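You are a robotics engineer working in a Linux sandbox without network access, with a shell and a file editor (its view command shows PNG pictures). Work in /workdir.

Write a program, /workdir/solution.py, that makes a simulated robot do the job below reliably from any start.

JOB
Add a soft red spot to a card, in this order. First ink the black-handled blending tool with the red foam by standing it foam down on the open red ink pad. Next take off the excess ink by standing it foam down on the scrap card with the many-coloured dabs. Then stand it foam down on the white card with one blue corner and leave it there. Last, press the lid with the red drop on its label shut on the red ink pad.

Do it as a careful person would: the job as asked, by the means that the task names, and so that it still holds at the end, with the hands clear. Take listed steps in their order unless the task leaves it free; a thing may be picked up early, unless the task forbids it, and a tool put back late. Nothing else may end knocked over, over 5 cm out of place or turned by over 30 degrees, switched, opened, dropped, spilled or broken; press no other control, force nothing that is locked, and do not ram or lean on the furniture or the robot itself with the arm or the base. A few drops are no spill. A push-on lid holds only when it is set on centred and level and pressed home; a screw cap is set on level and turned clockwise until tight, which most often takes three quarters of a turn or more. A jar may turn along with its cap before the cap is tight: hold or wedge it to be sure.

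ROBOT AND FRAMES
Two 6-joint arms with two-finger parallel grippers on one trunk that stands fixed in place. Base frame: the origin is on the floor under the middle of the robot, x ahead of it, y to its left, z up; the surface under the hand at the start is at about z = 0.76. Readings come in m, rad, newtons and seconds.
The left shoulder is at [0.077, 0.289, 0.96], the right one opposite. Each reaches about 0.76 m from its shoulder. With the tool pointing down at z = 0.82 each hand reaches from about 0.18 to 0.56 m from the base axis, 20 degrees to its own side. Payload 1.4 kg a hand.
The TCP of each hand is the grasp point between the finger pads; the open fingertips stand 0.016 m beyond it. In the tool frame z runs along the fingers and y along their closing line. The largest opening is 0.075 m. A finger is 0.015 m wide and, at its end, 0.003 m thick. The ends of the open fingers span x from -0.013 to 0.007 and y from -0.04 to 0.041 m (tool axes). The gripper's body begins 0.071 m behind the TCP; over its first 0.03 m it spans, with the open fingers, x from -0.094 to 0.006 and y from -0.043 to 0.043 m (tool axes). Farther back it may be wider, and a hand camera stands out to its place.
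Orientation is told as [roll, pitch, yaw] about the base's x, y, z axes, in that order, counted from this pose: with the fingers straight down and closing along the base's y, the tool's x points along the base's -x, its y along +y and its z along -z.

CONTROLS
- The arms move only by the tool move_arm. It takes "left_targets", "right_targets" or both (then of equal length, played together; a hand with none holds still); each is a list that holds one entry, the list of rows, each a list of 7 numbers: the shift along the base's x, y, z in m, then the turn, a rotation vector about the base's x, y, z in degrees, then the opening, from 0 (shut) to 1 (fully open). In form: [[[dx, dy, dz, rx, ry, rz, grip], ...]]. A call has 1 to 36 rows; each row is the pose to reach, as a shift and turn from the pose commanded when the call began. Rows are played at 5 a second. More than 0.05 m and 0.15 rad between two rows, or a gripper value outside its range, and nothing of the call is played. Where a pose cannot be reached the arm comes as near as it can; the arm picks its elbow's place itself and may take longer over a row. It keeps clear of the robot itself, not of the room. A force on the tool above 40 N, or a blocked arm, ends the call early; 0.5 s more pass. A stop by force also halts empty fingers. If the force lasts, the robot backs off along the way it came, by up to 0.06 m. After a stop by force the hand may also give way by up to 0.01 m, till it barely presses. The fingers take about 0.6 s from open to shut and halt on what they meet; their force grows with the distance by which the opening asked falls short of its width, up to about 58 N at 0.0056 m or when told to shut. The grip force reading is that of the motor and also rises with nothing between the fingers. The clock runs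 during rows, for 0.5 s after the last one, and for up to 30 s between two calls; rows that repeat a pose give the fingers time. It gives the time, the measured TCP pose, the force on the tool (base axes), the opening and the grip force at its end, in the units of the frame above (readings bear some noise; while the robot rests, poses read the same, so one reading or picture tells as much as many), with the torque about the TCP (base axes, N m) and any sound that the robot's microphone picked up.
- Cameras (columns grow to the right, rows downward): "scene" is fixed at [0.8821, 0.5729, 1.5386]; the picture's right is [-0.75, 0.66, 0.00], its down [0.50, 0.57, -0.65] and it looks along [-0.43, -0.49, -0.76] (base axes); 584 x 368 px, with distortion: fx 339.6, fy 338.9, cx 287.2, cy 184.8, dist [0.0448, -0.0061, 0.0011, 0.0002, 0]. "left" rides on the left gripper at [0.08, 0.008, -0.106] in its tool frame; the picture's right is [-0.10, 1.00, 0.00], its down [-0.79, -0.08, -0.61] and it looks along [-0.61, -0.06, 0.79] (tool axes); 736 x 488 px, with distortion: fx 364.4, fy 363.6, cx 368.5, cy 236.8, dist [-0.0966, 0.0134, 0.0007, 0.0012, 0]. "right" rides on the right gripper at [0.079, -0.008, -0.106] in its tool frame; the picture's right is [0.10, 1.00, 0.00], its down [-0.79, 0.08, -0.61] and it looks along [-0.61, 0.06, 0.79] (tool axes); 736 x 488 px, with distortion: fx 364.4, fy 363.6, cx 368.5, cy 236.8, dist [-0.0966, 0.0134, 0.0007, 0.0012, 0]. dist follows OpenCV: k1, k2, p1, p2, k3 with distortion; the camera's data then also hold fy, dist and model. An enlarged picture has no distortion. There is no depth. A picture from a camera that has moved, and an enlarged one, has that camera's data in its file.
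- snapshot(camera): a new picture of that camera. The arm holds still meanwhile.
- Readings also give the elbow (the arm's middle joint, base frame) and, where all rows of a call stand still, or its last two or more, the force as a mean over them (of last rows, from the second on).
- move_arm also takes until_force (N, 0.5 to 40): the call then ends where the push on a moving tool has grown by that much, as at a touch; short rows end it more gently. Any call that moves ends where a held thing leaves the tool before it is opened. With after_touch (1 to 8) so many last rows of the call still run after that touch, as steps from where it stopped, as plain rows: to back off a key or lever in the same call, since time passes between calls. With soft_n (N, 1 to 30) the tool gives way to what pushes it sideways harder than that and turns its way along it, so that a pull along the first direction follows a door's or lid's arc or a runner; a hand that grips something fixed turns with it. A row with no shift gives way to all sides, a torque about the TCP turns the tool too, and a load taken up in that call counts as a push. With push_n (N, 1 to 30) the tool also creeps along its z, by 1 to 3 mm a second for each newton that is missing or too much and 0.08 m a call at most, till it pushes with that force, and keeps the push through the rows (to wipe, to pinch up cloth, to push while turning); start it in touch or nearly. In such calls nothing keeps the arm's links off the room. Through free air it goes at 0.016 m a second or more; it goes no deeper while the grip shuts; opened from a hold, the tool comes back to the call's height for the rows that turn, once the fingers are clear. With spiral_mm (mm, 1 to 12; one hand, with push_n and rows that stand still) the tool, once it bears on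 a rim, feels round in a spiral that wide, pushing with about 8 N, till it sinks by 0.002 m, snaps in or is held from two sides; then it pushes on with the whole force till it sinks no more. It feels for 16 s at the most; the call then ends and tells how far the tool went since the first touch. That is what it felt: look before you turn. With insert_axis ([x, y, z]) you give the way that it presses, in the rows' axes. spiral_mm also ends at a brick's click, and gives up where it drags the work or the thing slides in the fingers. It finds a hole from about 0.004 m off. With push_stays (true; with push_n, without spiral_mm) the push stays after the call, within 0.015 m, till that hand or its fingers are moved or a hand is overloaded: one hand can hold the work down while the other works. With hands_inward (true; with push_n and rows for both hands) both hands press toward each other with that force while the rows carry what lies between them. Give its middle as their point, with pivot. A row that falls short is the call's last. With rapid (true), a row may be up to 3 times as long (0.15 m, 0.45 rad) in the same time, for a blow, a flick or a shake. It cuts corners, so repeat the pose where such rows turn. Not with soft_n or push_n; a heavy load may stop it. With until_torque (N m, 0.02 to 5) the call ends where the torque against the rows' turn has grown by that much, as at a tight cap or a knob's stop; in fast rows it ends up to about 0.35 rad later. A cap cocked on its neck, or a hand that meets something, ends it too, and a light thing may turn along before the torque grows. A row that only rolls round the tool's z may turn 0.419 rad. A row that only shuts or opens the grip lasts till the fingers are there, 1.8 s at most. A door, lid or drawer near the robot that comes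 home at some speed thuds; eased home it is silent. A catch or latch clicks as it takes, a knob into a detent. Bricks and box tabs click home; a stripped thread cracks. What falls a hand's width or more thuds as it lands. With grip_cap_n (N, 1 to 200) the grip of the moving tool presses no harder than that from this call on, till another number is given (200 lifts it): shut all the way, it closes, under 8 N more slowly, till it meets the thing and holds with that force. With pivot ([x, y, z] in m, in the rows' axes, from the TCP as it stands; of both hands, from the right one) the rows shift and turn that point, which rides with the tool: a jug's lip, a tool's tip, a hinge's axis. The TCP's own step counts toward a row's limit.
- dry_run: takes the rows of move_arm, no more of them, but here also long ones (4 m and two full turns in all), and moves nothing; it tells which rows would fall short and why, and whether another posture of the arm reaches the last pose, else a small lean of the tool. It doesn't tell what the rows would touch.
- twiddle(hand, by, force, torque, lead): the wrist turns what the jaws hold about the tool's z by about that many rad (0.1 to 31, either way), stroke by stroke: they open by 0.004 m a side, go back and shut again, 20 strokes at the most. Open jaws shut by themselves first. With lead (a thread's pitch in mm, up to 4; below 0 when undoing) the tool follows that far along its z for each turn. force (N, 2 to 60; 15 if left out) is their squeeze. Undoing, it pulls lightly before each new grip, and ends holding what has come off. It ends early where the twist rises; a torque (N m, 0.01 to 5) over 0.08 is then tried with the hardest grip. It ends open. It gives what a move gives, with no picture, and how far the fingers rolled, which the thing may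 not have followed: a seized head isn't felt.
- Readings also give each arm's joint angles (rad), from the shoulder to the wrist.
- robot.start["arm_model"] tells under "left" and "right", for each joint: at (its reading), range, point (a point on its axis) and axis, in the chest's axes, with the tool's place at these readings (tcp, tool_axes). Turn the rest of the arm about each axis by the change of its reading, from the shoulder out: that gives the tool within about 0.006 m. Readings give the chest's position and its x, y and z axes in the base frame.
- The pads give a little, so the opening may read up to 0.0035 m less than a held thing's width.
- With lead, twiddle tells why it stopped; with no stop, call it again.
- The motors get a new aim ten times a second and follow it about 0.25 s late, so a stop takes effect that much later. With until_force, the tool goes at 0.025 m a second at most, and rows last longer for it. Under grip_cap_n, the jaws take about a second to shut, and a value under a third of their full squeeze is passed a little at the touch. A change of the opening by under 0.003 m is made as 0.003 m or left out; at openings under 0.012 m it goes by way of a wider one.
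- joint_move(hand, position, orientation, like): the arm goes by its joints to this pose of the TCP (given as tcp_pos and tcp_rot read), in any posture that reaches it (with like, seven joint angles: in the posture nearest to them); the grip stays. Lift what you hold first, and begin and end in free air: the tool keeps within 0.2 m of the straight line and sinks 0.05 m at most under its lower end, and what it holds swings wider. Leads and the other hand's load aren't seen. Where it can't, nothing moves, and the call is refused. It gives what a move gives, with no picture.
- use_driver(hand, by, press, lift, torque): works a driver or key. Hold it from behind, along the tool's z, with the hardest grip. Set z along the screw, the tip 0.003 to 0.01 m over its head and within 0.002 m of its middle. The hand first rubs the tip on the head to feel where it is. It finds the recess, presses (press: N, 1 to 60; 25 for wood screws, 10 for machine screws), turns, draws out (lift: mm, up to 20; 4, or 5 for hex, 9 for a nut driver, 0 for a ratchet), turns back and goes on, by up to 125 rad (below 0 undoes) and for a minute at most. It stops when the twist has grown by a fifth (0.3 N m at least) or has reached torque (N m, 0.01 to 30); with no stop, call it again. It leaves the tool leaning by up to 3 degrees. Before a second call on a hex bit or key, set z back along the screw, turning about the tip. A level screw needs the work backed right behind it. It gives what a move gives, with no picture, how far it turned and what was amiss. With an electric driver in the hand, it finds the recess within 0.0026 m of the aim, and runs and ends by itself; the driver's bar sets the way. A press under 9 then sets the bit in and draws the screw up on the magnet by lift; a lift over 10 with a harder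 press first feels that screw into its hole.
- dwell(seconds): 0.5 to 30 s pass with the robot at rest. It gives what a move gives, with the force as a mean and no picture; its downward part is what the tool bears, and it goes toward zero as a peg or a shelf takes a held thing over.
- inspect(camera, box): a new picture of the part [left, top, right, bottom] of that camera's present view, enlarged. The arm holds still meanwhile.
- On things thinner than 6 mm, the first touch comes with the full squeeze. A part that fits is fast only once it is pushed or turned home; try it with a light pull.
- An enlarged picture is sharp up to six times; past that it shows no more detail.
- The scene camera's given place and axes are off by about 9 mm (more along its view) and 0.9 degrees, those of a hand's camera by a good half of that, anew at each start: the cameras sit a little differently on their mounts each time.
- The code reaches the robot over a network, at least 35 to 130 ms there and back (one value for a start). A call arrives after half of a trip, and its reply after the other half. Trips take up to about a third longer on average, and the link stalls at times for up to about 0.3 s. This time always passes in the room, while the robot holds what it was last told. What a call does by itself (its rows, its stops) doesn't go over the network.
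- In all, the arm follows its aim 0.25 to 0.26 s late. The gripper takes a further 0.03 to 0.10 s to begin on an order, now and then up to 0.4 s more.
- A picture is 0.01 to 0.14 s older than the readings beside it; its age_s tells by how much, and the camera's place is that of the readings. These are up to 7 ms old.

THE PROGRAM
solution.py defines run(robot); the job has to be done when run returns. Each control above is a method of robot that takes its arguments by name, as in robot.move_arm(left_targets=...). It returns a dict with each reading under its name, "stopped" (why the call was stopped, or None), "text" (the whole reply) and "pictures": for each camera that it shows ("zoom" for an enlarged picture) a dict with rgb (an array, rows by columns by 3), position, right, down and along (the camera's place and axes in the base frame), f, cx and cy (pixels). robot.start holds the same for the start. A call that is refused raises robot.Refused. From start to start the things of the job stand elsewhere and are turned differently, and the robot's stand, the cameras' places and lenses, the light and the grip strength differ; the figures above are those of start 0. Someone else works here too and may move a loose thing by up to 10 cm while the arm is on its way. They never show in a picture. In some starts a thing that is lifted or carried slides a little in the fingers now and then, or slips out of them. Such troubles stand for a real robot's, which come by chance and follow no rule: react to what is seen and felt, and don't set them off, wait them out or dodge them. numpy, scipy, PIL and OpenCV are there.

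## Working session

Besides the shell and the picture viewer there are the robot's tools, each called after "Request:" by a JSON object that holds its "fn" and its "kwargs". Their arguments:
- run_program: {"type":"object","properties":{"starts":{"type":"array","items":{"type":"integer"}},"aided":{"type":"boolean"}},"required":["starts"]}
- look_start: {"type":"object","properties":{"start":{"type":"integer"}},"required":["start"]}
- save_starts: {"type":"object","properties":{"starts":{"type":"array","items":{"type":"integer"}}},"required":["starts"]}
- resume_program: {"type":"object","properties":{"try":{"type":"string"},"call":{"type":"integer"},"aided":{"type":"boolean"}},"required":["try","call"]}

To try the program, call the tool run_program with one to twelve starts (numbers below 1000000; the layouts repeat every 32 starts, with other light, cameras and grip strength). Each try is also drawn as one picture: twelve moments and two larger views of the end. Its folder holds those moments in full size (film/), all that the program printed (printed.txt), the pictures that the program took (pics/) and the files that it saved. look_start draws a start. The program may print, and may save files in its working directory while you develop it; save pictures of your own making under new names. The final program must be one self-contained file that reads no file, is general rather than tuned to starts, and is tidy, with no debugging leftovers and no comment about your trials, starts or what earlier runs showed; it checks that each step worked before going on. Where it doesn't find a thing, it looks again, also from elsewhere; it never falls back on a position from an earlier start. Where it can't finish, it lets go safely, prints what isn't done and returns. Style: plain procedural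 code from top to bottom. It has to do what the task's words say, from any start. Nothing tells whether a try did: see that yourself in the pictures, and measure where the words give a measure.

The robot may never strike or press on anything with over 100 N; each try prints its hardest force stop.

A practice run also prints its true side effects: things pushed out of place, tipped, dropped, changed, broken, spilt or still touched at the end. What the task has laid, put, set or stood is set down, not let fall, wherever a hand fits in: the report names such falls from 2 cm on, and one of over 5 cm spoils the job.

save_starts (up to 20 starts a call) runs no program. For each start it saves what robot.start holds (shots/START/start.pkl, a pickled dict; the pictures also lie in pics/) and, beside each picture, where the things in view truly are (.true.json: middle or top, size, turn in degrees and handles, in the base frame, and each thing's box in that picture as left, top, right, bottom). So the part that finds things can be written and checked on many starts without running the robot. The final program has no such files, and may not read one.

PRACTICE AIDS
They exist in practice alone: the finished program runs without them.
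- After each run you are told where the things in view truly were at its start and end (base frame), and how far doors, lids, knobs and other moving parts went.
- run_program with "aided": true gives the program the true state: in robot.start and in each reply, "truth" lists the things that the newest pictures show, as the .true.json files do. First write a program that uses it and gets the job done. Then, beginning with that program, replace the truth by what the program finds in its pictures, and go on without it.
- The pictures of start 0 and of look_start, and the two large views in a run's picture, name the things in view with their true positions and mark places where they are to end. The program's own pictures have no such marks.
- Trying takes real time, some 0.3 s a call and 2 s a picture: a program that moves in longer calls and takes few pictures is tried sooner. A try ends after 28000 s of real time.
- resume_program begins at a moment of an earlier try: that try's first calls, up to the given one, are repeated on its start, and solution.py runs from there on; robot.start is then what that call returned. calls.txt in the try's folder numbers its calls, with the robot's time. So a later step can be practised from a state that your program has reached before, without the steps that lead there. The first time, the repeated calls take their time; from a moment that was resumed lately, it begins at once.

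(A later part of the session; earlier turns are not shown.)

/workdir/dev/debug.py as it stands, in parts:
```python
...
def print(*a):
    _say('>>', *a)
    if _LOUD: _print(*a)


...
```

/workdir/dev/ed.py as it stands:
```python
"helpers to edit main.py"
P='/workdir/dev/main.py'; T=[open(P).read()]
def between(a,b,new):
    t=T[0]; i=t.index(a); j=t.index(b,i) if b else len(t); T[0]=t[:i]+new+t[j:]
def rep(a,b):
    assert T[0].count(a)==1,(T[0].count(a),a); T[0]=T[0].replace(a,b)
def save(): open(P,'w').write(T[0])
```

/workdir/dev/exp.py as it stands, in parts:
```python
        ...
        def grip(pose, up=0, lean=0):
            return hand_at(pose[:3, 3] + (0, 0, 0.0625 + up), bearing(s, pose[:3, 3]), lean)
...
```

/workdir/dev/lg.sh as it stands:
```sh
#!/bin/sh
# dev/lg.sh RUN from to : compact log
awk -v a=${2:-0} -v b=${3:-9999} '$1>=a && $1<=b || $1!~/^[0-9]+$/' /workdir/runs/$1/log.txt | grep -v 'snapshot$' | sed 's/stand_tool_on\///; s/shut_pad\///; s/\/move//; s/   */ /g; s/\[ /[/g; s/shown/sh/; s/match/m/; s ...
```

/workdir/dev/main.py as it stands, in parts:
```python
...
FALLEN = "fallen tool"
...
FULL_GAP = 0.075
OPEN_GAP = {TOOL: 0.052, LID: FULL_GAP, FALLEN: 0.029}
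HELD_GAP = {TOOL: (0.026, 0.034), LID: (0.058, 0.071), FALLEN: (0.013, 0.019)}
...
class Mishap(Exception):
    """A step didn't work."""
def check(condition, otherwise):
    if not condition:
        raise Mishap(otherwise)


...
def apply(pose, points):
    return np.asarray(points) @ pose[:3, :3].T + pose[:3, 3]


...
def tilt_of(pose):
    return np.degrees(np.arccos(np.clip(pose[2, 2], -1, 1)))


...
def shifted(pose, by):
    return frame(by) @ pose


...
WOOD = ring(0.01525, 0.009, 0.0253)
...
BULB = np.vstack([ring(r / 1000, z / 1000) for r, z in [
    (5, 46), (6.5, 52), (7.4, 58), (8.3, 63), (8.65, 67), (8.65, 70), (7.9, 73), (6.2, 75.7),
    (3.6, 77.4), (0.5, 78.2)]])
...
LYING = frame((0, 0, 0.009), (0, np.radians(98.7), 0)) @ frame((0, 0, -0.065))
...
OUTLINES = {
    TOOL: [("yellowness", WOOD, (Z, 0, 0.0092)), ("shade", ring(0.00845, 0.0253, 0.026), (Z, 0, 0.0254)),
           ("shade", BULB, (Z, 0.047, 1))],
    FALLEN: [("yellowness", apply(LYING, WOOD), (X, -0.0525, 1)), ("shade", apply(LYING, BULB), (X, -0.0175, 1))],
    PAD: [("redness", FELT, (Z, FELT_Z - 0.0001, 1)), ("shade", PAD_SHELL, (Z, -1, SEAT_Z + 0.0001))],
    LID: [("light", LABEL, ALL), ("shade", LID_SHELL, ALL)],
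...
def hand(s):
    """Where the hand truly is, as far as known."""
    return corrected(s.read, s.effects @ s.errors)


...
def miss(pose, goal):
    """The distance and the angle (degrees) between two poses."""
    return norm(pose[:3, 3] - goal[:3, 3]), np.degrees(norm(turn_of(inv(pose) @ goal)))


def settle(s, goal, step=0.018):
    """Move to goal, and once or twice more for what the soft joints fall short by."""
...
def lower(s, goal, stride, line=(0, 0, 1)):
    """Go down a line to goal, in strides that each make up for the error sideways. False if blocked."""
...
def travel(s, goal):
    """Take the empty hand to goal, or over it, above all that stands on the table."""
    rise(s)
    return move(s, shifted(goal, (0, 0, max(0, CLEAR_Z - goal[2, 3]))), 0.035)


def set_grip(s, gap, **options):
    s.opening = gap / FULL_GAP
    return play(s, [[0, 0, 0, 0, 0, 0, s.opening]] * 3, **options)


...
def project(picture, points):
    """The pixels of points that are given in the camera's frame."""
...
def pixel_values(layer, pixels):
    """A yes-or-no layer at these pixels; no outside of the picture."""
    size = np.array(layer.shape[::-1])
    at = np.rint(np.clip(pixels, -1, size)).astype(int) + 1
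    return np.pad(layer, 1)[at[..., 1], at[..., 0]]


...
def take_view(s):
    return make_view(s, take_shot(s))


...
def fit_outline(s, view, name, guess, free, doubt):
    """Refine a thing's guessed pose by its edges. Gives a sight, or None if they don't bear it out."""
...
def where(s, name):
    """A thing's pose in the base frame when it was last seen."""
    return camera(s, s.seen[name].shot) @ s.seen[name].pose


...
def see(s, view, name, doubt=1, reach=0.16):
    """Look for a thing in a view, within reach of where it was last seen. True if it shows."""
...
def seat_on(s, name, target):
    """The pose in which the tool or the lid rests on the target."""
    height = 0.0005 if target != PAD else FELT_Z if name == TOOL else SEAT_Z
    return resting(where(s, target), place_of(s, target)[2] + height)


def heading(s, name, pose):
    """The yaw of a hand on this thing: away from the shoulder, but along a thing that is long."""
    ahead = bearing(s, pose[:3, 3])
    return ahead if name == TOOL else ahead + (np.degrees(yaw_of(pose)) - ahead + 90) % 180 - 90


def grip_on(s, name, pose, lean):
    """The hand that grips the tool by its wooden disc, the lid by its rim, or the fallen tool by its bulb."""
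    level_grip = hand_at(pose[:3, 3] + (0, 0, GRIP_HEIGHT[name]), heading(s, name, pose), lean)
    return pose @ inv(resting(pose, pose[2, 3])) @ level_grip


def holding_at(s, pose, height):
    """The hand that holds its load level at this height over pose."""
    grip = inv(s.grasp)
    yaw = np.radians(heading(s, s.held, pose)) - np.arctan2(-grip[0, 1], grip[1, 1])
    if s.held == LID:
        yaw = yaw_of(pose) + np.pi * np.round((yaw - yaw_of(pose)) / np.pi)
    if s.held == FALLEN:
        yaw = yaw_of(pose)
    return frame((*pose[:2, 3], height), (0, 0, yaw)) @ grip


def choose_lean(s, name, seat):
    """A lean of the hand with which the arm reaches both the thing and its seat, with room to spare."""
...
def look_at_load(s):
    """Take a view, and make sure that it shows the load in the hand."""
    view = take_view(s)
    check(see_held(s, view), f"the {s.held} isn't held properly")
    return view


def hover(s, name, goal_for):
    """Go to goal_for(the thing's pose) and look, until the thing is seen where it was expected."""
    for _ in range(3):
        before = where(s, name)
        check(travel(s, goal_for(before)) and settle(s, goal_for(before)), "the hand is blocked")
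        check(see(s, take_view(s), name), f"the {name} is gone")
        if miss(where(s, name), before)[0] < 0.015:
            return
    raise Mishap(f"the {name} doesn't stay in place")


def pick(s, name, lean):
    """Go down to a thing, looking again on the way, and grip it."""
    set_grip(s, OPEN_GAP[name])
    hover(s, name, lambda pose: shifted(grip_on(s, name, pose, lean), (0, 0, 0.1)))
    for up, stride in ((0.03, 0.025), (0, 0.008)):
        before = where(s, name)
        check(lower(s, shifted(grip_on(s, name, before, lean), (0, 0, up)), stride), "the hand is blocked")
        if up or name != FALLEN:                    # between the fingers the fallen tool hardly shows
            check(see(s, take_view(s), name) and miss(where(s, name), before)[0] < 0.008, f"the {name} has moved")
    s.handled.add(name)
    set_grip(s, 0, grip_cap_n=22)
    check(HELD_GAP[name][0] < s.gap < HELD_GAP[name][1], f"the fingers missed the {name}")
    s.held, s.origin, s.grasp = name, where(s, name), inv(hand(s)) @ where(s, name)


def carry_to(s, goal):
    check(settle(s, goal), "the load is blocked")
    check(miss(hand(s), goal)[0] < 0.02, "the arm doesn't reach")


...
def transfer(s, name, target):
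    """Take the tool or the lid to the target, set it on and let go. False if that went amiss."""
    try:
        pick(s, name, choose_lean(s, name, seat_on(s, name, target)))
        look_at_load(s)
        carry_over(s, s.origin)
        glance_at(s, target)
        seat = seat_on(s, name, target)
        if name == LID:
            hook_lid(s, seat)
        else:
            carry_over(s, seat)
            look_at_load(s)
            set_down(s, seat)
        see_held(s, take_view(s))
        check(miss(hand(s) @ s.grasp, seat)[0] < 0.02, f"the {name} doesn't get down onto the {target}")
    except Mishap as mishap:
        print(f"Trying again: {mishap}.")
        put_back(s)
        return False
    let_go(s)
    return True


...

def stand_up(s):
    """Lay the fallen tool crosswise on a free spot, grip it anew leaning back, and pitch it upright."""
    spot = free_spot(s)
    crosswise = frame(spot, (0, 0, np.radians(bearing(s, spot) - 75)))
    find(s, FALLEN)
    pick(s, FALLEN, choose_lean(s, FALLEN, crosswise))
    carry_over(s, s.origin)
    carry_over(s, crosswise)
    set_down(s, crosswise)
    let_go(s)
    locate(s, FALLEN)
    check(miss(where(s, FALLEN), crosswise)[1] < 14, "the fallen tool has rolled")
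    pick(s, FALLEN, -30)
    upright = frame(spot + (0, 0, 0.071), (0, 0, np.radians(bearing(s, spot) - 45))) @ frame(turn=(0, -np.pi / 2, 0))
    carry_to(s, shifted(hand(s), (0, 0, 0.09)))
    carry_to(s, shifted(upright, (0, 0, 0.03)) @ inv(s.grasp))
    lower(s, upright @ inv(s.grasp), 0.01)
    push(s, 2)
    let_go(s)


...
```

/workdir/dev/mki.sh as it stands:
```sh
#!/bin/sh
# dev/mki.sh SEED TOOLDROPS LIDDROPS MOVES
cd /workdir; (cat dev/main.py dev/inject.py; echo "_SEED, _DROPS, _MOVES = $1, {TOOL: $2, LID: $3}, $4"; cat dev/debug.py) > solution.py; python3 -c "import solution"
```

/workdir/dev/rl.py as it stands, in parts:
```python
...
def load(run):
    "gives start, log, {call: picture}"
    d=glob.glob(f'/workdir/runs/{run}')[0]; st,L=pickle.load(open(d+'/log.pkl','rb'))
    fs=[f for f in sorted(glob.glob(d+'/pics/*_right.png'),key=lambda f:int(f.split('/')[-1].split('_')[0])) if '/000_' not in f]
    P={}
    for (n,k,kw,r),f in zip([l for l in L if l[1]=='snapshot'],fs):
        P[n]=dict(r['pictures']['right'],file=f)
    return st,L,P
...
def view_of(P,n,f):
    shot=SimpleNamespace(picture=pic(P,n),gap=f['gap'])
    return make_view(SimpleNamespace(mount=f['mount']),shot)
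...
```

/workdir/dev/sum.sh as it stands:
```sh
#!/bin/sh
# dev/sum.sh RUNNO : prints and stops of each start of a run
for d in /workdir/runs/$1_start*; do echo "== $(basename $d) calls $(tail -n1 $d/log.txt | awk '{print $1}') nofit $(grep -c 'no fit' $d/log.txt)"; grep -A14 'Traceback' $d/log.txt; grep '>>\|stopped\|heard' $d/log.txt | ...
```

View /tmp/m.png

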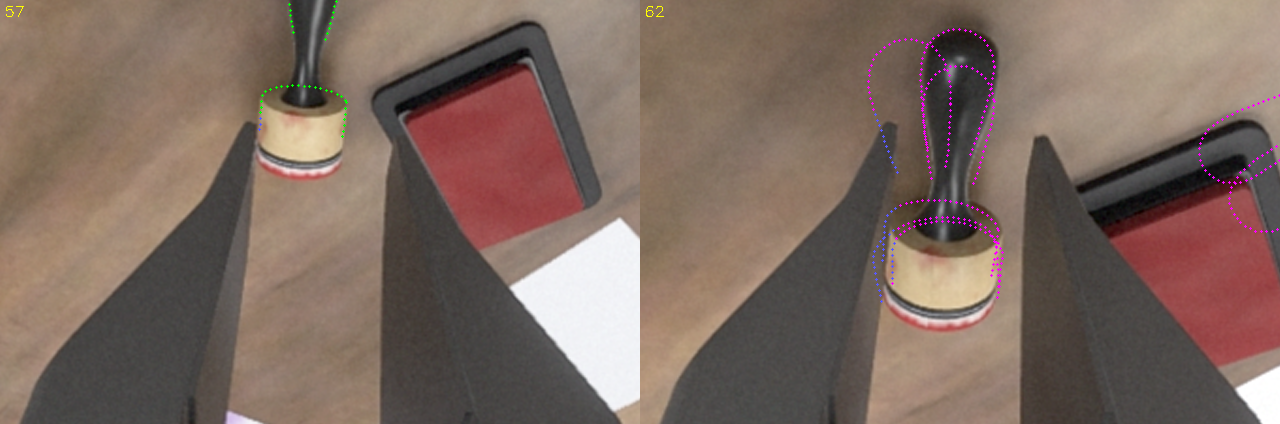

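```bash
cd /workdir && export OMP_NUM_THREADS=1 && cat > dev/fal3.py <<'E'
import sys,time; sys.path.insert(0,'/workdir/dev')
from rl import *
W,B=apply(LYING,WOOD),apply(LYING,BULB)
V={'cur':OUTLINES[FALLEN],
   'z8+x':[("yellowness",W,(2,0.008,1)),("shade",B,(0,-0.0175,1))],
   'z8':[("yellowness",W,(2,0.008,1)),("shade",B,(2,-1,1))],
   'z12':[("yellowness",W,(2,0.012,1)),("shade",B,(2,-1,1))],
   'z8yel':[("yellowness",W,(2,0.008,1)),("unyellow",B,(2,-1,1))],
   'z8b5':[("yellowness",W,(2,0.008,1)),("shade",B,(2,0.006,1))],}
R={k:[] for k in V}; tags=[]
for run in ('023_start1','023_start2','023_start3','023_start4','024_start1','024_start3'):
    st,L,P=load(run); done=set(); tr=None; fo=None
    for n,k,nm,f in L:
        if k!='fit':
            for t in f.get('truth') or []:
                if t['name']=='blending tool for red ink': tr=t
            continue
        if nm!=FALLEN or n in done or f['held'] or f['doubt']!=1: continue
        done.add(n); G=f['camera']@f['guess']
        if tilt_of(G)>8 or norm(apply(G@LYING,(0,0,.042))-tr['centre'])>0.014: continue
        v=view_of(P,n,f); v.layers['unyellow']=-v.layers['yellowness']; M.camera=lambda s,shot:f['camera']
        if pixel_values(v.free,project(v.picture,f['guess'][:3,3])) or True:
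            tags.append((norm(f['guess'][:3,3]),np.sign(f['guess'][1,0])))
            for key in V:
                M.OUTLINES[FALLEN]=V[key]; r=M.fit_outline(None,v,FALLEN,G,v.free,1)
                R[key].append((r.match,tilt_of(f['camera']@r.pose)) if r else (0,np.nan))
tags=np.array(tags); np.set_printoptions(precision=2)
for lo,hi in ((0,.155),(.155,.19),(.19,.26),(.26,1)):
  for sg in (1,-1):
    m=(tags[:,0]>lo)&(tags[:,0]<=hi)&(tags[:,1]==sg)
    if m.sum(): print(lo,sg,'n%2d'%m.sum(),' | '.join('%s %d %.2f t%.1f'%(k,(np.array(R[k])[m,0]==0).sum(),np.median(np.array(R[k])[m,0]),np.nanmedian(np.array(R[k])[m,1])) for k in V))
E
python3 dev/fal3.py 2>&1 | grep -v Warn
```

```text
  if m.sum(): print(lo,sg,'n%2d'%m.sum(),' | '.join('%s %d %.2f t%.1f'%(k,(np.array(R[k])[m,0]==0).sum(),np.median(np.array(R[k])[m,0]),np.nanmedian(np.array(R[k])[m,1])) for k in V))
0 1 n10 cur 4 0.79 t0.5 | z8+x 8 0.00 t1.4 | z8 10 0.00 tnan | z12 10 0.00 tnan | z8yel 9 0.00 t1.5 | z8b5 10 0.00 tnan
0 -1 n 4 cur 0 0.85 t2.2 | z8+x 0 0.94 t2.8 | z8 0 0.87 t2.8 | z12 0 0.87 t2.9 | z8yel 2 0.39 t1.4 | z8b5 0 0.87 t3.1
0.155 1 n37 cur 7 0.88 t1.4 | z8+x 8 0.80 t0.8 | z8 16 0.76 t0.8 | z12 12 0.78 t0.7 | z8yel 16 0.77 t0.7 | z8b5 16 0.76 t0.8
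0.155 -1 n10 cur 5 0.39 t3.1 | z8+x 0 0.90 t3.1 | z8 0 0.85 t3.1 | z12 0 0.86 t3.1 | z8yel 0 0.83 t1.9 | z8b5 0 0.87 t3.2
0.19 1 n37 cur 0 0.97 t0.7 | z8+x 0 0.87 t0.7 | z8 3 0.82 t0.7 | z12 0 0.84 t0.7 | z8yel 0 0.84 t0.6 | z8b5 3 0.82 t0.7
0.19 -1 n 9 cur 0 0.81 t2.9 | z8+x 0 0.95 t2.8 | z8 0 0.89 t2.7 | z12 0 0.89 t2.6 | z8yel 0 0.90 t2.3 | z8b5 0 0.90 t2.8
0.26 1 n 1 cur 0 0.84 t0.6 | z8+x 0 0.76 t0.8 | z8 1 0.00 tnan | z12 1 0.00 tnan | z8yel 1 0.00 tnan | z8b5 1 0.00 tnan
0.26 -1 n16 cur 0 1.00 t2.0 | z8+x 0 0.99 t1.9 | z8 0 0.93 t1.9 | z12 0 0.94 t2.1 | z8yel 0 0.92 t1.9 | z8b5 0 0.92 t1.9
```

```bash
cd /workdir && export OMP_NUM_THREADS=1 && python3 - <<'E'
t=open('dev/fal3.py').read()
i=t.index("   'z8':"); j=t.index("R={k")
t=t[:i]+"""   'z12+x':[("yellowness",W,(2,0.012,1)),("shade",B,(0,-0.0175,1))],
   'z14+x':[("yellowness",W,(2,0.014,1)),("shade",B,(0,-0.0175,1))],}
"""+t[j:]
t=t.replace("np.median(np.array(R[k])[m,0])","np.percentile(np.array(R[k])[m,0],10)")
open('dev/fal3.py','w').write(t)
E
python3 dev/fal3.py 2>/dev/null
```

```text
0 1 n10 cur 4 0.00 t0.5 | z8+x 8 0.00 t1.4 | z12+x 5 0.00 t1.3 | z14+x 3 0.00 t1.2
0 -1 n 4 cur 0 0.83 t2.2 | z8+x 0 0.92 t2.8 | z12+x 0 0.92 t2.9 | z14+x 0 0.91 t2.9
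0.155 1 n37 cur 7 0.00 t1.4 | z8+x 8 0.00 t0.8 | z12+x 6 0.00 t0.9 | z14+x 4 0.45 t0.8
0.155 -1 n10 cur 5 0.00 t3.1 | z8+x 0 0.88 t3.1 | z12+x 0 0.89 t3.2 | z14+x 0 0.90 t3.2
0.19 1 n37 cur 0 0.89 t0.7 | z8+x 0 0.79 t0.7 | z12+x 0 0.83 t0.7 | z14+x 0 0.84 t0.7
0.19 -1 n 9 cur 0 0.78 t2.9 | z8+x 0 0.92 t2.8 | z12+x 0 0.92 t2.6 | z14+x 0 0.92 t2.6
0.26 1 n 1 cur 0 0.84 t0.6 | z8+x 0 0.76 t0.8 | z12+x 0 0.76 t0.7 | z14+x 0 0.78 t0.7
0.26 -1 n16 cur 0 0.82 t2.0 | z8+x 0 0.97 t1.9 | z12+x 0 0.98 t2.0 | z14+x 0 0.97 t2.1
```

```bash
cd /workdir && export OMP_NUM_THREADS=1 && PYTHONPATH=dev python3 - <<'E'
from ed import *
rep('apply(LYING, WOOD), (X, -0.0525, 1))','apply(LYING, WOOD), (Z, 0.0135, 1))')
between('def pick(s, name, lean):','def carry_to','''def grip(s, name):
    """Shut the fingers on a thing."""
    s.handled.add(name)
    set_grip(s, 0, grip_cap_n=22)
    check(HELD_GAP[name][0] < s.gap < HELD_GAP[name][1], f"the fingers missed the {name}")
    s.held, s.origin, s.grasp = name, where(s, name), inv(hand(s)) @ where(s, name)


def pick(s, name, lean):
    """Go down to the tool or the lid, looking again on the way, and grip it."""
    set_grip(s, OPEN_GAP[name])
    hover(s, name, lean)
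    for up, stride in ((0.03, 0.025), (0, 0.008)):
        before = where(s, name)
        check(lower(s, shifted(grip_on(s, name, before, lean), (0, 0, up)), stride), "the hand is blocked")
        check(see(s, take_view(s), name) and miss(where(s, name), before)[0] < 0.008, f"the {name} has moved")
    grip(s, name)
    look_at_load(s)


''')
between('def hover(s, name, goal_for):','def grip(s, name)','''def hover(s, name, lean):
    """Go over a thing and look, until it is seen where it was expected."""
    for _ in range(3):
        before = where(s, name)
        goal = shifted(grip_on(s, name, before, lean), (0, 0, 0.1))
        check(travel(s, goal) and settle(s, goal), "the hand is blocked")
        check(see(s, take_view(s), name), f"the {name} is gone")
        if miss(where(s, name), before)[0] < 0.015:
            return
    raise Mishap(f"the {name} doesn't stay in place")


''')
rep('''choose_lean(s, name, seat_on(s, name, target)))
        look_at_load(s)
''','''choose_lean(s, name, seat_on(s, name, target)))
''')
rep('''    grip = inv(s.grasp)
    yaw = np.radians(heading(s, s.held, pose)) - np.arctan2(-grip[0, 1], grip[1, 1])
''','''    on_load = inv(s.grasp)
    yaw = np.radians(heading(s, s.held, pose)) - np.arctan2(-on_load[0, 1], on_load[1, 1])
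''')
rep('(0, 0, yaw)) @ grip\n','(0, 0, yaw)) @ on_load\n')
rep('''def stand_up(s):''','''def pick_fallen(s, lean):
    """Grip the fallen tool. It is measured from above, since the fingers would hide it later."""
    set_grip(s, FULL_GAP)
    hover(s, FALLEN, lean)
    set_grip(s, OPEN_GAP[FALLEN])
    goal = grip_on(s, FALLEN, where(s, FALLEN), lean)
    check(lower(s, shifted(goal, (0, 0, 0.03)), 0.025) and lower(s, goal, 0.008), "the hand is blocked")
    grip(s, FALLEN)


def stand_up(s):''')
rep('pick(s, FALLEN, choose_lean','pick_fallen(s, choose_lean')
rep('pick(s, FALLEN, -30)','pick_fallen(s, -30)')
save()
E
sh dev/lg.sh 024_start1 88 108 | grep -v 'no fit tool\|/travel t.*gap 7' | sed 's/locate_tool\///; s/stand_up\///' | cut -c1-135; sh dev/mki.sh 5 1 0 0
```

```text
 88 carry_to/settle t119 tip [320.4 -518.2 86. ] d [0. 0. 90.] F [0. -0. -3.] gap 16.4 18N 
 89 carry_to/settle t120 tip [322.8 -523.4 97.8] d [2. -3.4 9. ] F [-2. 5. -2.] gap 16.4 17N 
 90 carry_to/settle t124 tip [323.9 -514. 93.3] d [3.5 33.1 -2.4] F [2. -1. -4.] gap 16.4 18N 
 91 carry_to/settle t126 tip [322.3 -515.5 101.6] d [0.4 -1.2 8.5] F [0. -2. 0.] gap 16.4 18N 
 92 lower t127 tip [324.4 -515.9 95.5] d [1.2 -0.1 -10. ] F [-2. -0. -1.] gap 16.4 18N 
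 93 lower t128 tip [323.7 -515.8 86. ] d [-0.9 0.3 -10. ] F [3. 0. 0.] gap 16.4 18N 
 94 lower t130 tip [324.2 -515.5 77.2] d [-0.2 0.2 -10. ] F [-1. -0. 3.] gap 16.4 18N 
 95 lower t131 tip [323.8 -515.3 71.5] d [-0.7 -0. -5. ] F [3. 1. 1.] gap 16.4 18N 
 96 push t135 tip [325.9 -519.1 68.6] d [0 0 0] F [-1. 0. 4.] gap 16.4 18N {'push_n': 2, 'insert_axis': [0, 0, -1]} 
 97 let_go/set_grip t136 tip [325.4 -518.2 63.9] d [0 0 0] F [-1. 0. 1.] gap 51.6 0N 
 98 let_go/rise t138 tip [319. -515.5 116.3] d [0. 0. 61.9] F [1. 0. -3.] gap 51.6 0N 
100 locate/find/set_grip t139 tip [319.2 -515.3 116.7] d [0 0 0] F [0. 0. -3.] gap 74.4 0N 
102 tool [325.6 -504.7 -6.5] yaw 8.8 tilt 1.3 sh 1.00 m 1.00 | true [319. -502. 42.] y-64.0 t0
103 no fit pad [331.1 -134.4 0. ]
104 locate/find/set_grip t144 tip [329.8 -417.6 228.1] d [0 0 0] F [-3. 0. -3.] gap 74.4 0N 
106 pad [329. -136.1 -1.4] yaw -8.2 tilt 0.6 sh 1.00 m 1.00 | true [330. -138. 8.] y171.0 t0
108 transfer/transfer/pick/set_grip t148 tip [268.8 -270.3 231.4] d [0 0 0] F [2. 1. 1.] gap 53.6 0N 
```

Request:
{"fn": "run_program", "kwargs": {"starts": [2,3,4,6], "aided": true}}

```text
start 2: the program ran to its end; ended at 469 s after 389 calls; force stops 0; side effects: none; picture: runs/025_start2/film.png
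truly, at the start (base frame, m): blending tool for red ink middle [0.353, -0.305, 0.802], turned -23.0 degrees; red ink pad middle [0.419, -0.183, 0.768], turned 76.0 degrees; scrap card with trial dabs middle [0.5, -0.46, 0.761], its own corners [[0.423, -0.416, 0.76], [0.438, -0.523, 0.76], [0.577, -0.504, 0.76], [0.562, -0.397, 0.76]], 100% lying open; white card with a blue corner middle [0.589, -0.224, 0.761], its own corners [[0.519, -0.169, 0.76], [0.519, -0.277, 0.76], [0.659, -0.278, 0.76], [0.659, -0.17, 0.76]], 100% lying open; red foam pad middle [0.353, -0.305, 0.763], turned -23.0 degrees; red ink pad lid middle [0.42, -0.06, 0.767], turned -90.0 degrees; blue ink pad middle [0.595, -0.092, 0.768], turned -59.0 degrees; blending tool for blue ink middle [0.603, -0.306, 0.773], turned -84.0 degrees; blue foam pad middle [0.641, -0.301, 0.779], turned -84.0 degrees; blue ink pad lid middle [0.684, -0.049, 0.767], turned -64.0 degrees; cream card middle [0.57, 0.265, 0.761], its own corners [[0.502, 0.321, 0.76], [0.498, 0.213, 0.76], [0.638, 0.208, 0.76], [0.642, 0.316, 0.76]], 100% lying open
truly, at the end (base frame, m): blending tool for red ink middle [0.594, -0.222, 0.803], turned -125.0 degrees; red ink pad middle [0.423, -0.191, 0.768], turned 75.0 degrees; scrap card with trial dabs middle [0.495, -0.458, 0.761], its own corners [[0.419, -0.414, 0.76], [0.433, -0.521, 0.76], [0.571, -0.503, 0.76], [0.557, -0.396, 0.76]], 100% lying open; white card with a blue corner middle [0.589, -0.224, 0.76], its own corners [[0.519, -0.169, 0.76], [0.518, -0.277, 0.76], [0.658, -0.278, 0.76], [0.659, -0.17, 0.76]], 100% lying open; red ink pad lid middle [0.423, -0.191, 0.772], turned -105.0 degrees; red foam pad middle [0.594, -0.222, 0.764], turned -125.0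 degrees; blending tool for blue ink middle [0.603, -0.306, 0.773], turned -84.0 degrees; blue foam pad middle [0.641, -0.301, 0.779], turned -84.0 degrees; blue ink pad middle [0.595, -0.092, 0.768], turned -59.0 degrees; stamping platform lid middle [0.578, 0.48, 0.773], turned to -0.5 degrees (shut 0.0, open 171.0); stamping platform middle [0.581, 0.48, 0.769], turned -90.0 degrees; cream card middle [0.57, 0.265, 0.761], its own corners [[0.502, 0.321, 0.76], [0.498, 0.213, 0.76], [0.638, 0.208, 0.76], [0.642, 0.316, 0.76]], 100% lying open; blue ink pad lid middle [0.684, -0.049, 0.767], turned -64.0 degrees
truly, parts that move: stamping platform lid turns from 0 (shut) to 171 (open) degrees: -0.5 at the start, -0.5 to -0.5 on the way, -0.5 at the end; rubber roller turns from 0 (shut) to 360 (open) degrees: 1.8 at the start, 1.8 to 1.8 on the way, 1.8 at the end; heat tool switch turns from -12 (shut) to 12 (open) degrees: -12 at the start, -12 to -12 on the way, -12 at the end

start 3: the program ran to its end; ended at 509 s after 390 calls; force stops 0; side effects: none; picture: runs/025_start3/film.png
truly, at the start (base frame, m): blending tool for red ink middle [0.4, -0.319, 0.802], turned 118.0 degrees; red ink pad middle [0.446, -0.186, 0.768], turned 162.0 degrees; scrap card with trial dabs middle [0.5, -0.46, 0.761], its own corners [[0.423, -0.416, 0.76], [0.438, -0.523, 0.76], [0.577, -0.504, 0.76], [0.562, -0.397, 0.76]], 100% lying open; white card with a blue corner middle [0.589, -0.224, 0.761], its own corners [[0.519, -0.169, 0.76], [0.519, -0.277, 0.76], [0.659, -0.278, 0.76], [0.659, -0.17, 0.76]], 100% lying open; red foam pad middle [0.4, -0.319, 0.763], turned 118.0 degrees; red ink pad lid middle [0.42, -0.06, 0.767], turned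 -90.0 degrees; blending tool for blue ink middle [0.603, -0.306, 0.773], turned -84.0 degrees; blue ink pad middle [0.595, -0.092, 0.768], turned -59.0 degrees; blue foam pad middle [0.641, -0.301, 0.779], turned -84.0 degrees; blue ink pad lid middle [0.684, -0.049, 0.767], turned -64.0 degrees; cream card middle [0.57, 0.265, 0.761], its own corners [[0.502, 0.321, 0.76], [0.498, 0.213, 0.76], [0.638, 0.208, 0.76], [0.642, 0.316, 0.76]], 100% lying open
truly, at the end (base frame, m): blending tool for red ink middle [0.592, -0.22, 0.803], turned -114.0 degrees; red ink pad middle [0.456, -0.183, 0.768], turned 161.0 degrees; scrap card with trial dabs middle [0.5, -0.46, 0.761], its own corners [[0.423, -0.416, 0.76], [0.438, -0.523, 0.76], [0.576, -0.504, 0.76], [0.561, -0.397, 0.76]], 100% lying open; white card with a blue corner middle [0.59, -0.223, 0.76], its own corners [[0.52, -0.169, 0.76], [0.52, -0.277, 0.76], [0.659, -0.278, 0.76], [0.66, -0.17, 0.76]], 100% lying open; red ink pad lid middle [0.456, -0.183, 0.772], turned 163.0 degrees; red foam pad middle [0.592, -0.22, 0.764], turned -114.0 degrees; blending tool for blue ink middle [0.603, -0.306, 0.773], turned -84.0 degrees; blue foam pad middle [0.641, -0.301, 0.779], turned -84.0 degrees; blue ink pad middle [0.595, -0.092, 0.768], turned -59.0 degrees; stamping platform lid middle [0.578, 0.48, 0.773], turned to -0.5 degrees (shut 0.0, open 171.0); stamping platform middle [0.581, 0.48, 0.769], turned -90.0 degrees; cream card middle [0.57, 0.265, 0.761], its own corners [[0.502, 0.321, 0.76], [0.498, 0.213, 0.76], [0.638, 0.208, 0.76], [0.642, 0.316, 0.76]], 100% lying open; blue ink pad lid middle [0.684, -0.049, 0.767], turned -64.0 degrees
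truly, parts that move: stamping platform lid turns from 0 (shut) to 171 (open) degrees: -0.5 at the start, -0.5 to -0.5 on the way, -0.5 at the end; rubber roller turns from 0 (shut) to 360 (open) degrees: 1.8 at the start, 1.8 to 1.8 on the way, 1.8 at the end; heat tool switch turns from -12 (shut) to 12 (open) degrees: -12 at the start, -12 to -12 on the way, -12 at the end

start 4: the program ran to its end; ended at 463 s after 387 calls; force stops 0; side effects: none; picture: runs/025_start4/film.png
truly, at the start (base frame, m): blending tool for red ink middle [0.492, -0.389, 0.802], turned 33.0 degrees; red ink pad middle [0.317, -0.213, 0.768], turned 64.0 degrees; scrap card with trial dabs middle [0.5, -0.46, 0.761], its own corners [[0.423, -0.416, 0.76], [0.438, -0.523, 0.76], [0.577, -0.504, 0.76], [0.562, -0.397, 0.76]], 100% lying open; white card with a blue corner middle [0.589, -0.224, 0.761], its own corners [[0.519, -0.169, 0.76], [0.519, -0.277, 0.76], [0.659, -0.278, 0.76], [0.659, -0.17, 0.76]], 100% lying open; red ink pad lid middle [0.42, -0.06, 0.767], turned -90.0 degrees; red foam pad middle [0.492, -0.389, 0.763], turned 33.0 degrees; blending tool for blue ink middle [0.603, -0.306, 0.773], turned -84.0 degrees; blue ink pad middle [0.595, -0.092, 0.768], turned -59.0 degrees; cream card middle [0.57, 0.265, 0.761], its own corners [[0.502, 0.321, 0.76], [0.498, 0.213, 0.76], [0.638, 0.208, 0.76], [0.642, 0.316, 0.76]], 100% lying open; blue foam pad middle [0.641, -0.301, 0.779], turned -84.0 degrees; blue ink pad lid middle [0.684, -0.049, 0.767], turned -64.0 degrees; white gift tag blank middle [0.735, 0.13, 0.761], its own corners [[0.696, 0.161, 0.76], [0.69, 0.107, 0.76], [0.774, 0.099, 0.76], [0.78, 0.152, 0.76]], 100%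 lying open
truly, at the end (base frame, m): blending tool for red ink middle [0.593, -0.222, 0.803], turned -90.0 degrees; red ink pad middle [0.325, -0.21, 0.768], turned 66.0 degrees; scrap card with trial dabs middle [0.498, -0.46, 0.761], its own corners [[0.423, -0.413, 0.76], [0.434, -0.521, 0.76], [0.573, -0.507, 0.76], [0.562, -0.399, 0.76]], 100% lying open; white card with a blue corner middle [0.589, -0.224, 0.76], its own corners [[0.52, -0.169, 0.76], [0.519, -0.277, 0.76], [0.659, -0.278, 0.76], [0.659, -0.17, 0.76]], 100% lying open; red ink pad lid middle [0.325, -0.21, 0.772], turned -115.0 degrees; red foam pad middle [0.593, -0.221, 0.764], turned -90.0 degrees; blending tool for blue ink middle [0.603, -0.306, 0.773], turned -84.0 degrees; blue foam pad middle [0.641, -0.301, 0.779], turned -84.0 degrees; blue ink pad middle [0.595, -0.092, 0.768], turned -59.0 degrees; stamping platform lid middle [0.578, 0.48, 0.773], turned to -0.5 degrees (shut 0.0, open 171.0); stamping platform middle [0.581, 0.48, 0.769], turned -90.0 degrees; cream card middle [0.57, 0.265, 0.761], its own corners [[0.502, 0.321, 0.76], [0.498, 0.213, 0.76], [0.638, 0.208, 0.76], [0.642, 0.316, 0.76]], 100% lying open; blue ink pad lid middle [0.684, -0.049, 0.767], turned -64.0 degrees
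truly, parts that move: stamping platform lid turns from 0 (shut) to 171 (open) degrees: -0.5 at the start, -0.5 to -0.5 on the way, -0.5 at the end; rubber roller turns from 0 (shut) to 360 (open) degrees: 1.8 at the start, 1.8 to 1.8 on the way, 1.8 at the end; heat tool switch turns from -12 (shut) to 12 (open) degrees: -12 at the start, -12 to -12 on the way, -12 at the end

start 6: the program ran to its end; ended at 234 s after 212 calls; force stops 0; side effects: blender red was dropped, not set down; picture: runs/025_start6/film.png
truly, at the start (base frame, m): blending tool for red ink middle [0.438, -0.363, 0.802], turned 10.0 degrees; red ink pad middle [0.386, -0.246, 0.768], turned -98.0 degrees; scrap card with trial dabs middle [0.5, -0.46, 0.761], its own corners [[0.423, -0.416, 0.76], [0.438, -0.523, 0.76], [0.577, -0.504, 0.76], [0.562, -0.397, 0.76]], 100% lying open; white card with a blue corner middle [0.589, -0.223, 0.761], its own corners [[0.52, -0.169, 0.76], [0.519, -0.277, 0.76], [0.659, -0.278, 0.76], [0.659, -0.17, 0.76]], 100% lying open; red ink pad lid middle [0.42, -0.06, 0.767], turned -90.0 degrees; red foam pad middle [0.438, -0.363, 0.763], turned 10.0 degrees; blue ink pad middle [0.595, -0.092, 0.768], turned -59.0 degrees; ink roller middle [0.567, -0.67, 0.767], turned -90.0 degrees; cream card middle [0.57, 0.265, 0.761], its own corners [[0.502, 0.321, 0.76], [0.498, 0.213, 0.76], [0.638, 0.209, 0.76], [0.642, 0.317, 0.76]], 100% lying open
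truly, at the end (base frame, m): blending tool for red ink middle [0.5, -0.341, 0.773], turned 25.0 degrees; red ink pad middle [0.388, -0.245, 0.768], turned -98.0 degrees; scrap card with trial dabs middle [0.5, -0.46, 0.761], its own corners [[0.423, -0.416, 0.76], [0.438, -0.523, 0.76], [0.577, -0.504, 0.76], [0.562, -0.397, 0.76]], 100% lying open; white card with a blue corner middle [0.589, -0.223, 0.761], its own corners [[0.52, -0.169, 0.76], [0.519, -0.277, 0.76], [0.659, -0.278, 0.76], [0.659, -0.17, 0.76]], 100% lying open; red ink pad lid middle [0.42, -0.06, 0.767], turned -90.0 degrees; red foam pad middle [0.467, -0.321, 0.779], turned 25.0 degrees; stamping platform lid middle [0.578, 0.48, 0.773], turned to -0.5 degrees (shut 0.0, open 171.0); stamping platform middle [0.581, 0.48, 0.769], turned -90.0 degrees; cream card middle [0.57, 0.265, 0.761], its own corners [[0.502, 0.321, 0.76], [0.498, 0.213, 0.76], [0.638, 0.209, 0.76], [0.642, 0.317, 0.76]], 100% lying open; blue ink pad middle [0.595, -0.092, 0.768], turned -59.0 degrees; blending tool for blue ink middle [0.603, -0.306, 0.773], turned -84.0 degrees
truly, parts that move: stamping platform lid turns from 0 (shut) to 171 (open) degrees: -0.5 at the start, -0.5 to -0.5 on the way, -0.5 at the end; rubber roller turns from 0 (shut) to 360 (open) degrees: 1.8 at the start, 1.8 to 1.8 on the way, 1.8 at the end
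```

```bash
cd /workdir && export OMP_NUM_THREADS=1 && cp dev/main.py dev/main_v4.py && sh dev/sum.sh 025 | grep -v 'heard=snap\|stopped in\|slipped' | cut -c1-110; sh dev/lg.sh 025_start6 70 112 | grep -v 'no fit tool\|/travel t.*gap 7' | sed 's/locate_tool\///; s/stand_up\///' | cut -c1-135
```

```text
== 025_start2 calls 389 nofit 113
 26 >> INJECT drop red blending tool
 79 >> INJECT drop red blending tool
218 >> INJECT drop red blending tool
389 >> Done: the tool is inked and blotted and stands on the white card; the pad is shut.
== 025_start3 calls 390 nofit 117
 27 >> INJECT drop red blending tool
157 >> INJECT drop red blending tool
215 >> INJECT drop red blending tool
390 >> Done: the tool is inked and blotted and stands on the white card; the pad is shut.
== 025_start4 calls 387 nofit 104
 28 >> INJECT drop red blending tool
 82 >> INJECT drop red blending tool
212 >> INJECT drop red blending tool
387 >> Done: the tool is inked and blotted and stands on the white card; the pad is shut.
== 025_start6 calls 212 nofit 217
 27 >> INJECT drop red blending tool
 79 >> INJECT drop red blending tool
109 >> Trying again: the fallen tool is gone.
137 >> Trying again: the fallen tool is gone.
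165 >> Trying again: the fallen tool is gone.
193 >> Trying again: the fallen tool is gone.
212 >> Not done: blot it on the scrap card; stand it on the white card; shut the ink pad (not found: red blend
 70 tool [395.7 -241.7 17.3] yaw 22.3 tilt 0.6 sh 1.00 m 1.00 | true [396. -244. 58.] y151.0 t0
 71 transfer/pick/lower t73 tip [395.4 -242.1 47. ] d [-1.8 -0.1 -8. ] F [1. 0. 1.] gap 52.4 0N 
 72 transfer/pick/lower t74 tip [395.9 -242. 40.2] d [0.2 0.4 -8. ] F [0. 0. 2.] gap 52.4 0N 
 73 transfer/pick/lower t75 tip [396. -241.9 31.5] d [-0.3 0.3 -8. ] F [1. -0. 2.] gap 52.4 0N 
 74 transfer/pick/lower t76 tip [396.6 -241.4 23.8] d [-0.4 0.2 -7.1] F [0. -0. 1.] gap 52.4 0N 
 75 tool [394.9 -241.3 17.9] yaw 26.5 tilt 0.6 sh 0.80 m 0.92 | true [396. -244. 58.] y151.0 t0
 76 transfer/pick/grip/set_grip t78 tip [395.7 -241.5 22.9] d [0 0 0] F [0. -1. 2.] gap 30.3 22N {'grip_cap_n': 22} 
 77 tool [394.4 -241.4 18.2] yaw 27.8 tilt 0.9 sh 0.72 m 0.99 inhand [3.1 0.2 23.1] | true [396. -244. 58.] y151.0 t0
 78 carry_over/carry_to/settle t80 tip [390.5 -242.8 35.4] d [0.9 0.1 19.9] F [-1. -0. -3.] gap 30.3 22N 
 79 carry_over/carry_to/settle t81 tip [395.9 -241.2 42. ] d [5.6 1.6 7.4] F [0. -1. -2.] gap 30.3 22N 
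 79 >> INJECT drop tool
 80 transfer/transfer/glance_at t84 tip [453. -343.2 51.2] d [54.6 -106.4 0.5] F [-7. 1. -0.] gap 0.0 28N 
 80 >> Trying again: the tool slipped out of the fingers.
 81 transfer/put_back/let_go/set_grip t86 tip [453.2 -343.8 51.6] d [0 0 0] F [-3. 1. -0.] gap 51.7 0N 
 82 put_back/let_go/rise t87 tip [451.2 -343.1 109.7] d [0. 0. 65.6] F [3. 0. -2.] gap 51.7 0N 
 84 locate/find/set_grip t89 tip [451.4 -342.9 109.8] d [0 0 0] F [0. 1. -2.] gap 74.8 0N 
101 find/set_grip t109 tip [422.9 -61.9 198.3] d [0 0 0] F [0. -1. -0.] gap 74.8 0N 
103 no fit fallen tool [451.5 -342.9 46.3]
103 fallen tool [535.6 -352.2 -15.7] yaw -32.0 tilt 2.2 sh 1.00 m 0.89 | true [500. -341. 13.] y25.0 t99
105 pick_fallen/set_grip t113 tip [326.8 -406.4 218.9] d [0 0 0] F [-2. 2. -2.] gap 74.8 0N 
107 pick_fallen/hover/settle t117 tip [515.9 -349.7 80.9] d [-16.3 4.2 -34.8] F [8. -2. -1.] gap 74.8 0N 
108 pick_fallen/hover/settle t118 tip [533.1 -351.8 84.3] d [18. -2.2 6.4] F [6. -2. -1.] gap 74.8 0N 
109 no fit fallen tool [535.6 -352.2 -15.7]
109 no fit fallen tool [527.9 -356. 0. ]
109 no fit fallen tool [520.8 -356.1 15.5]
109 >> Trying again: the fallen tool is gone.
110 put_back/let_go/rise t119 tip [536.5 -352.1 127. ] d [0. 0. 31.7] F [-7. 0. -2.] gap 74.8 0N 
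112 locate/find/set_grip t121 tip [536.5 -352. 127. ] d [0 0 0] F [-6. 1. -1.] gap 74.8 0N 
```

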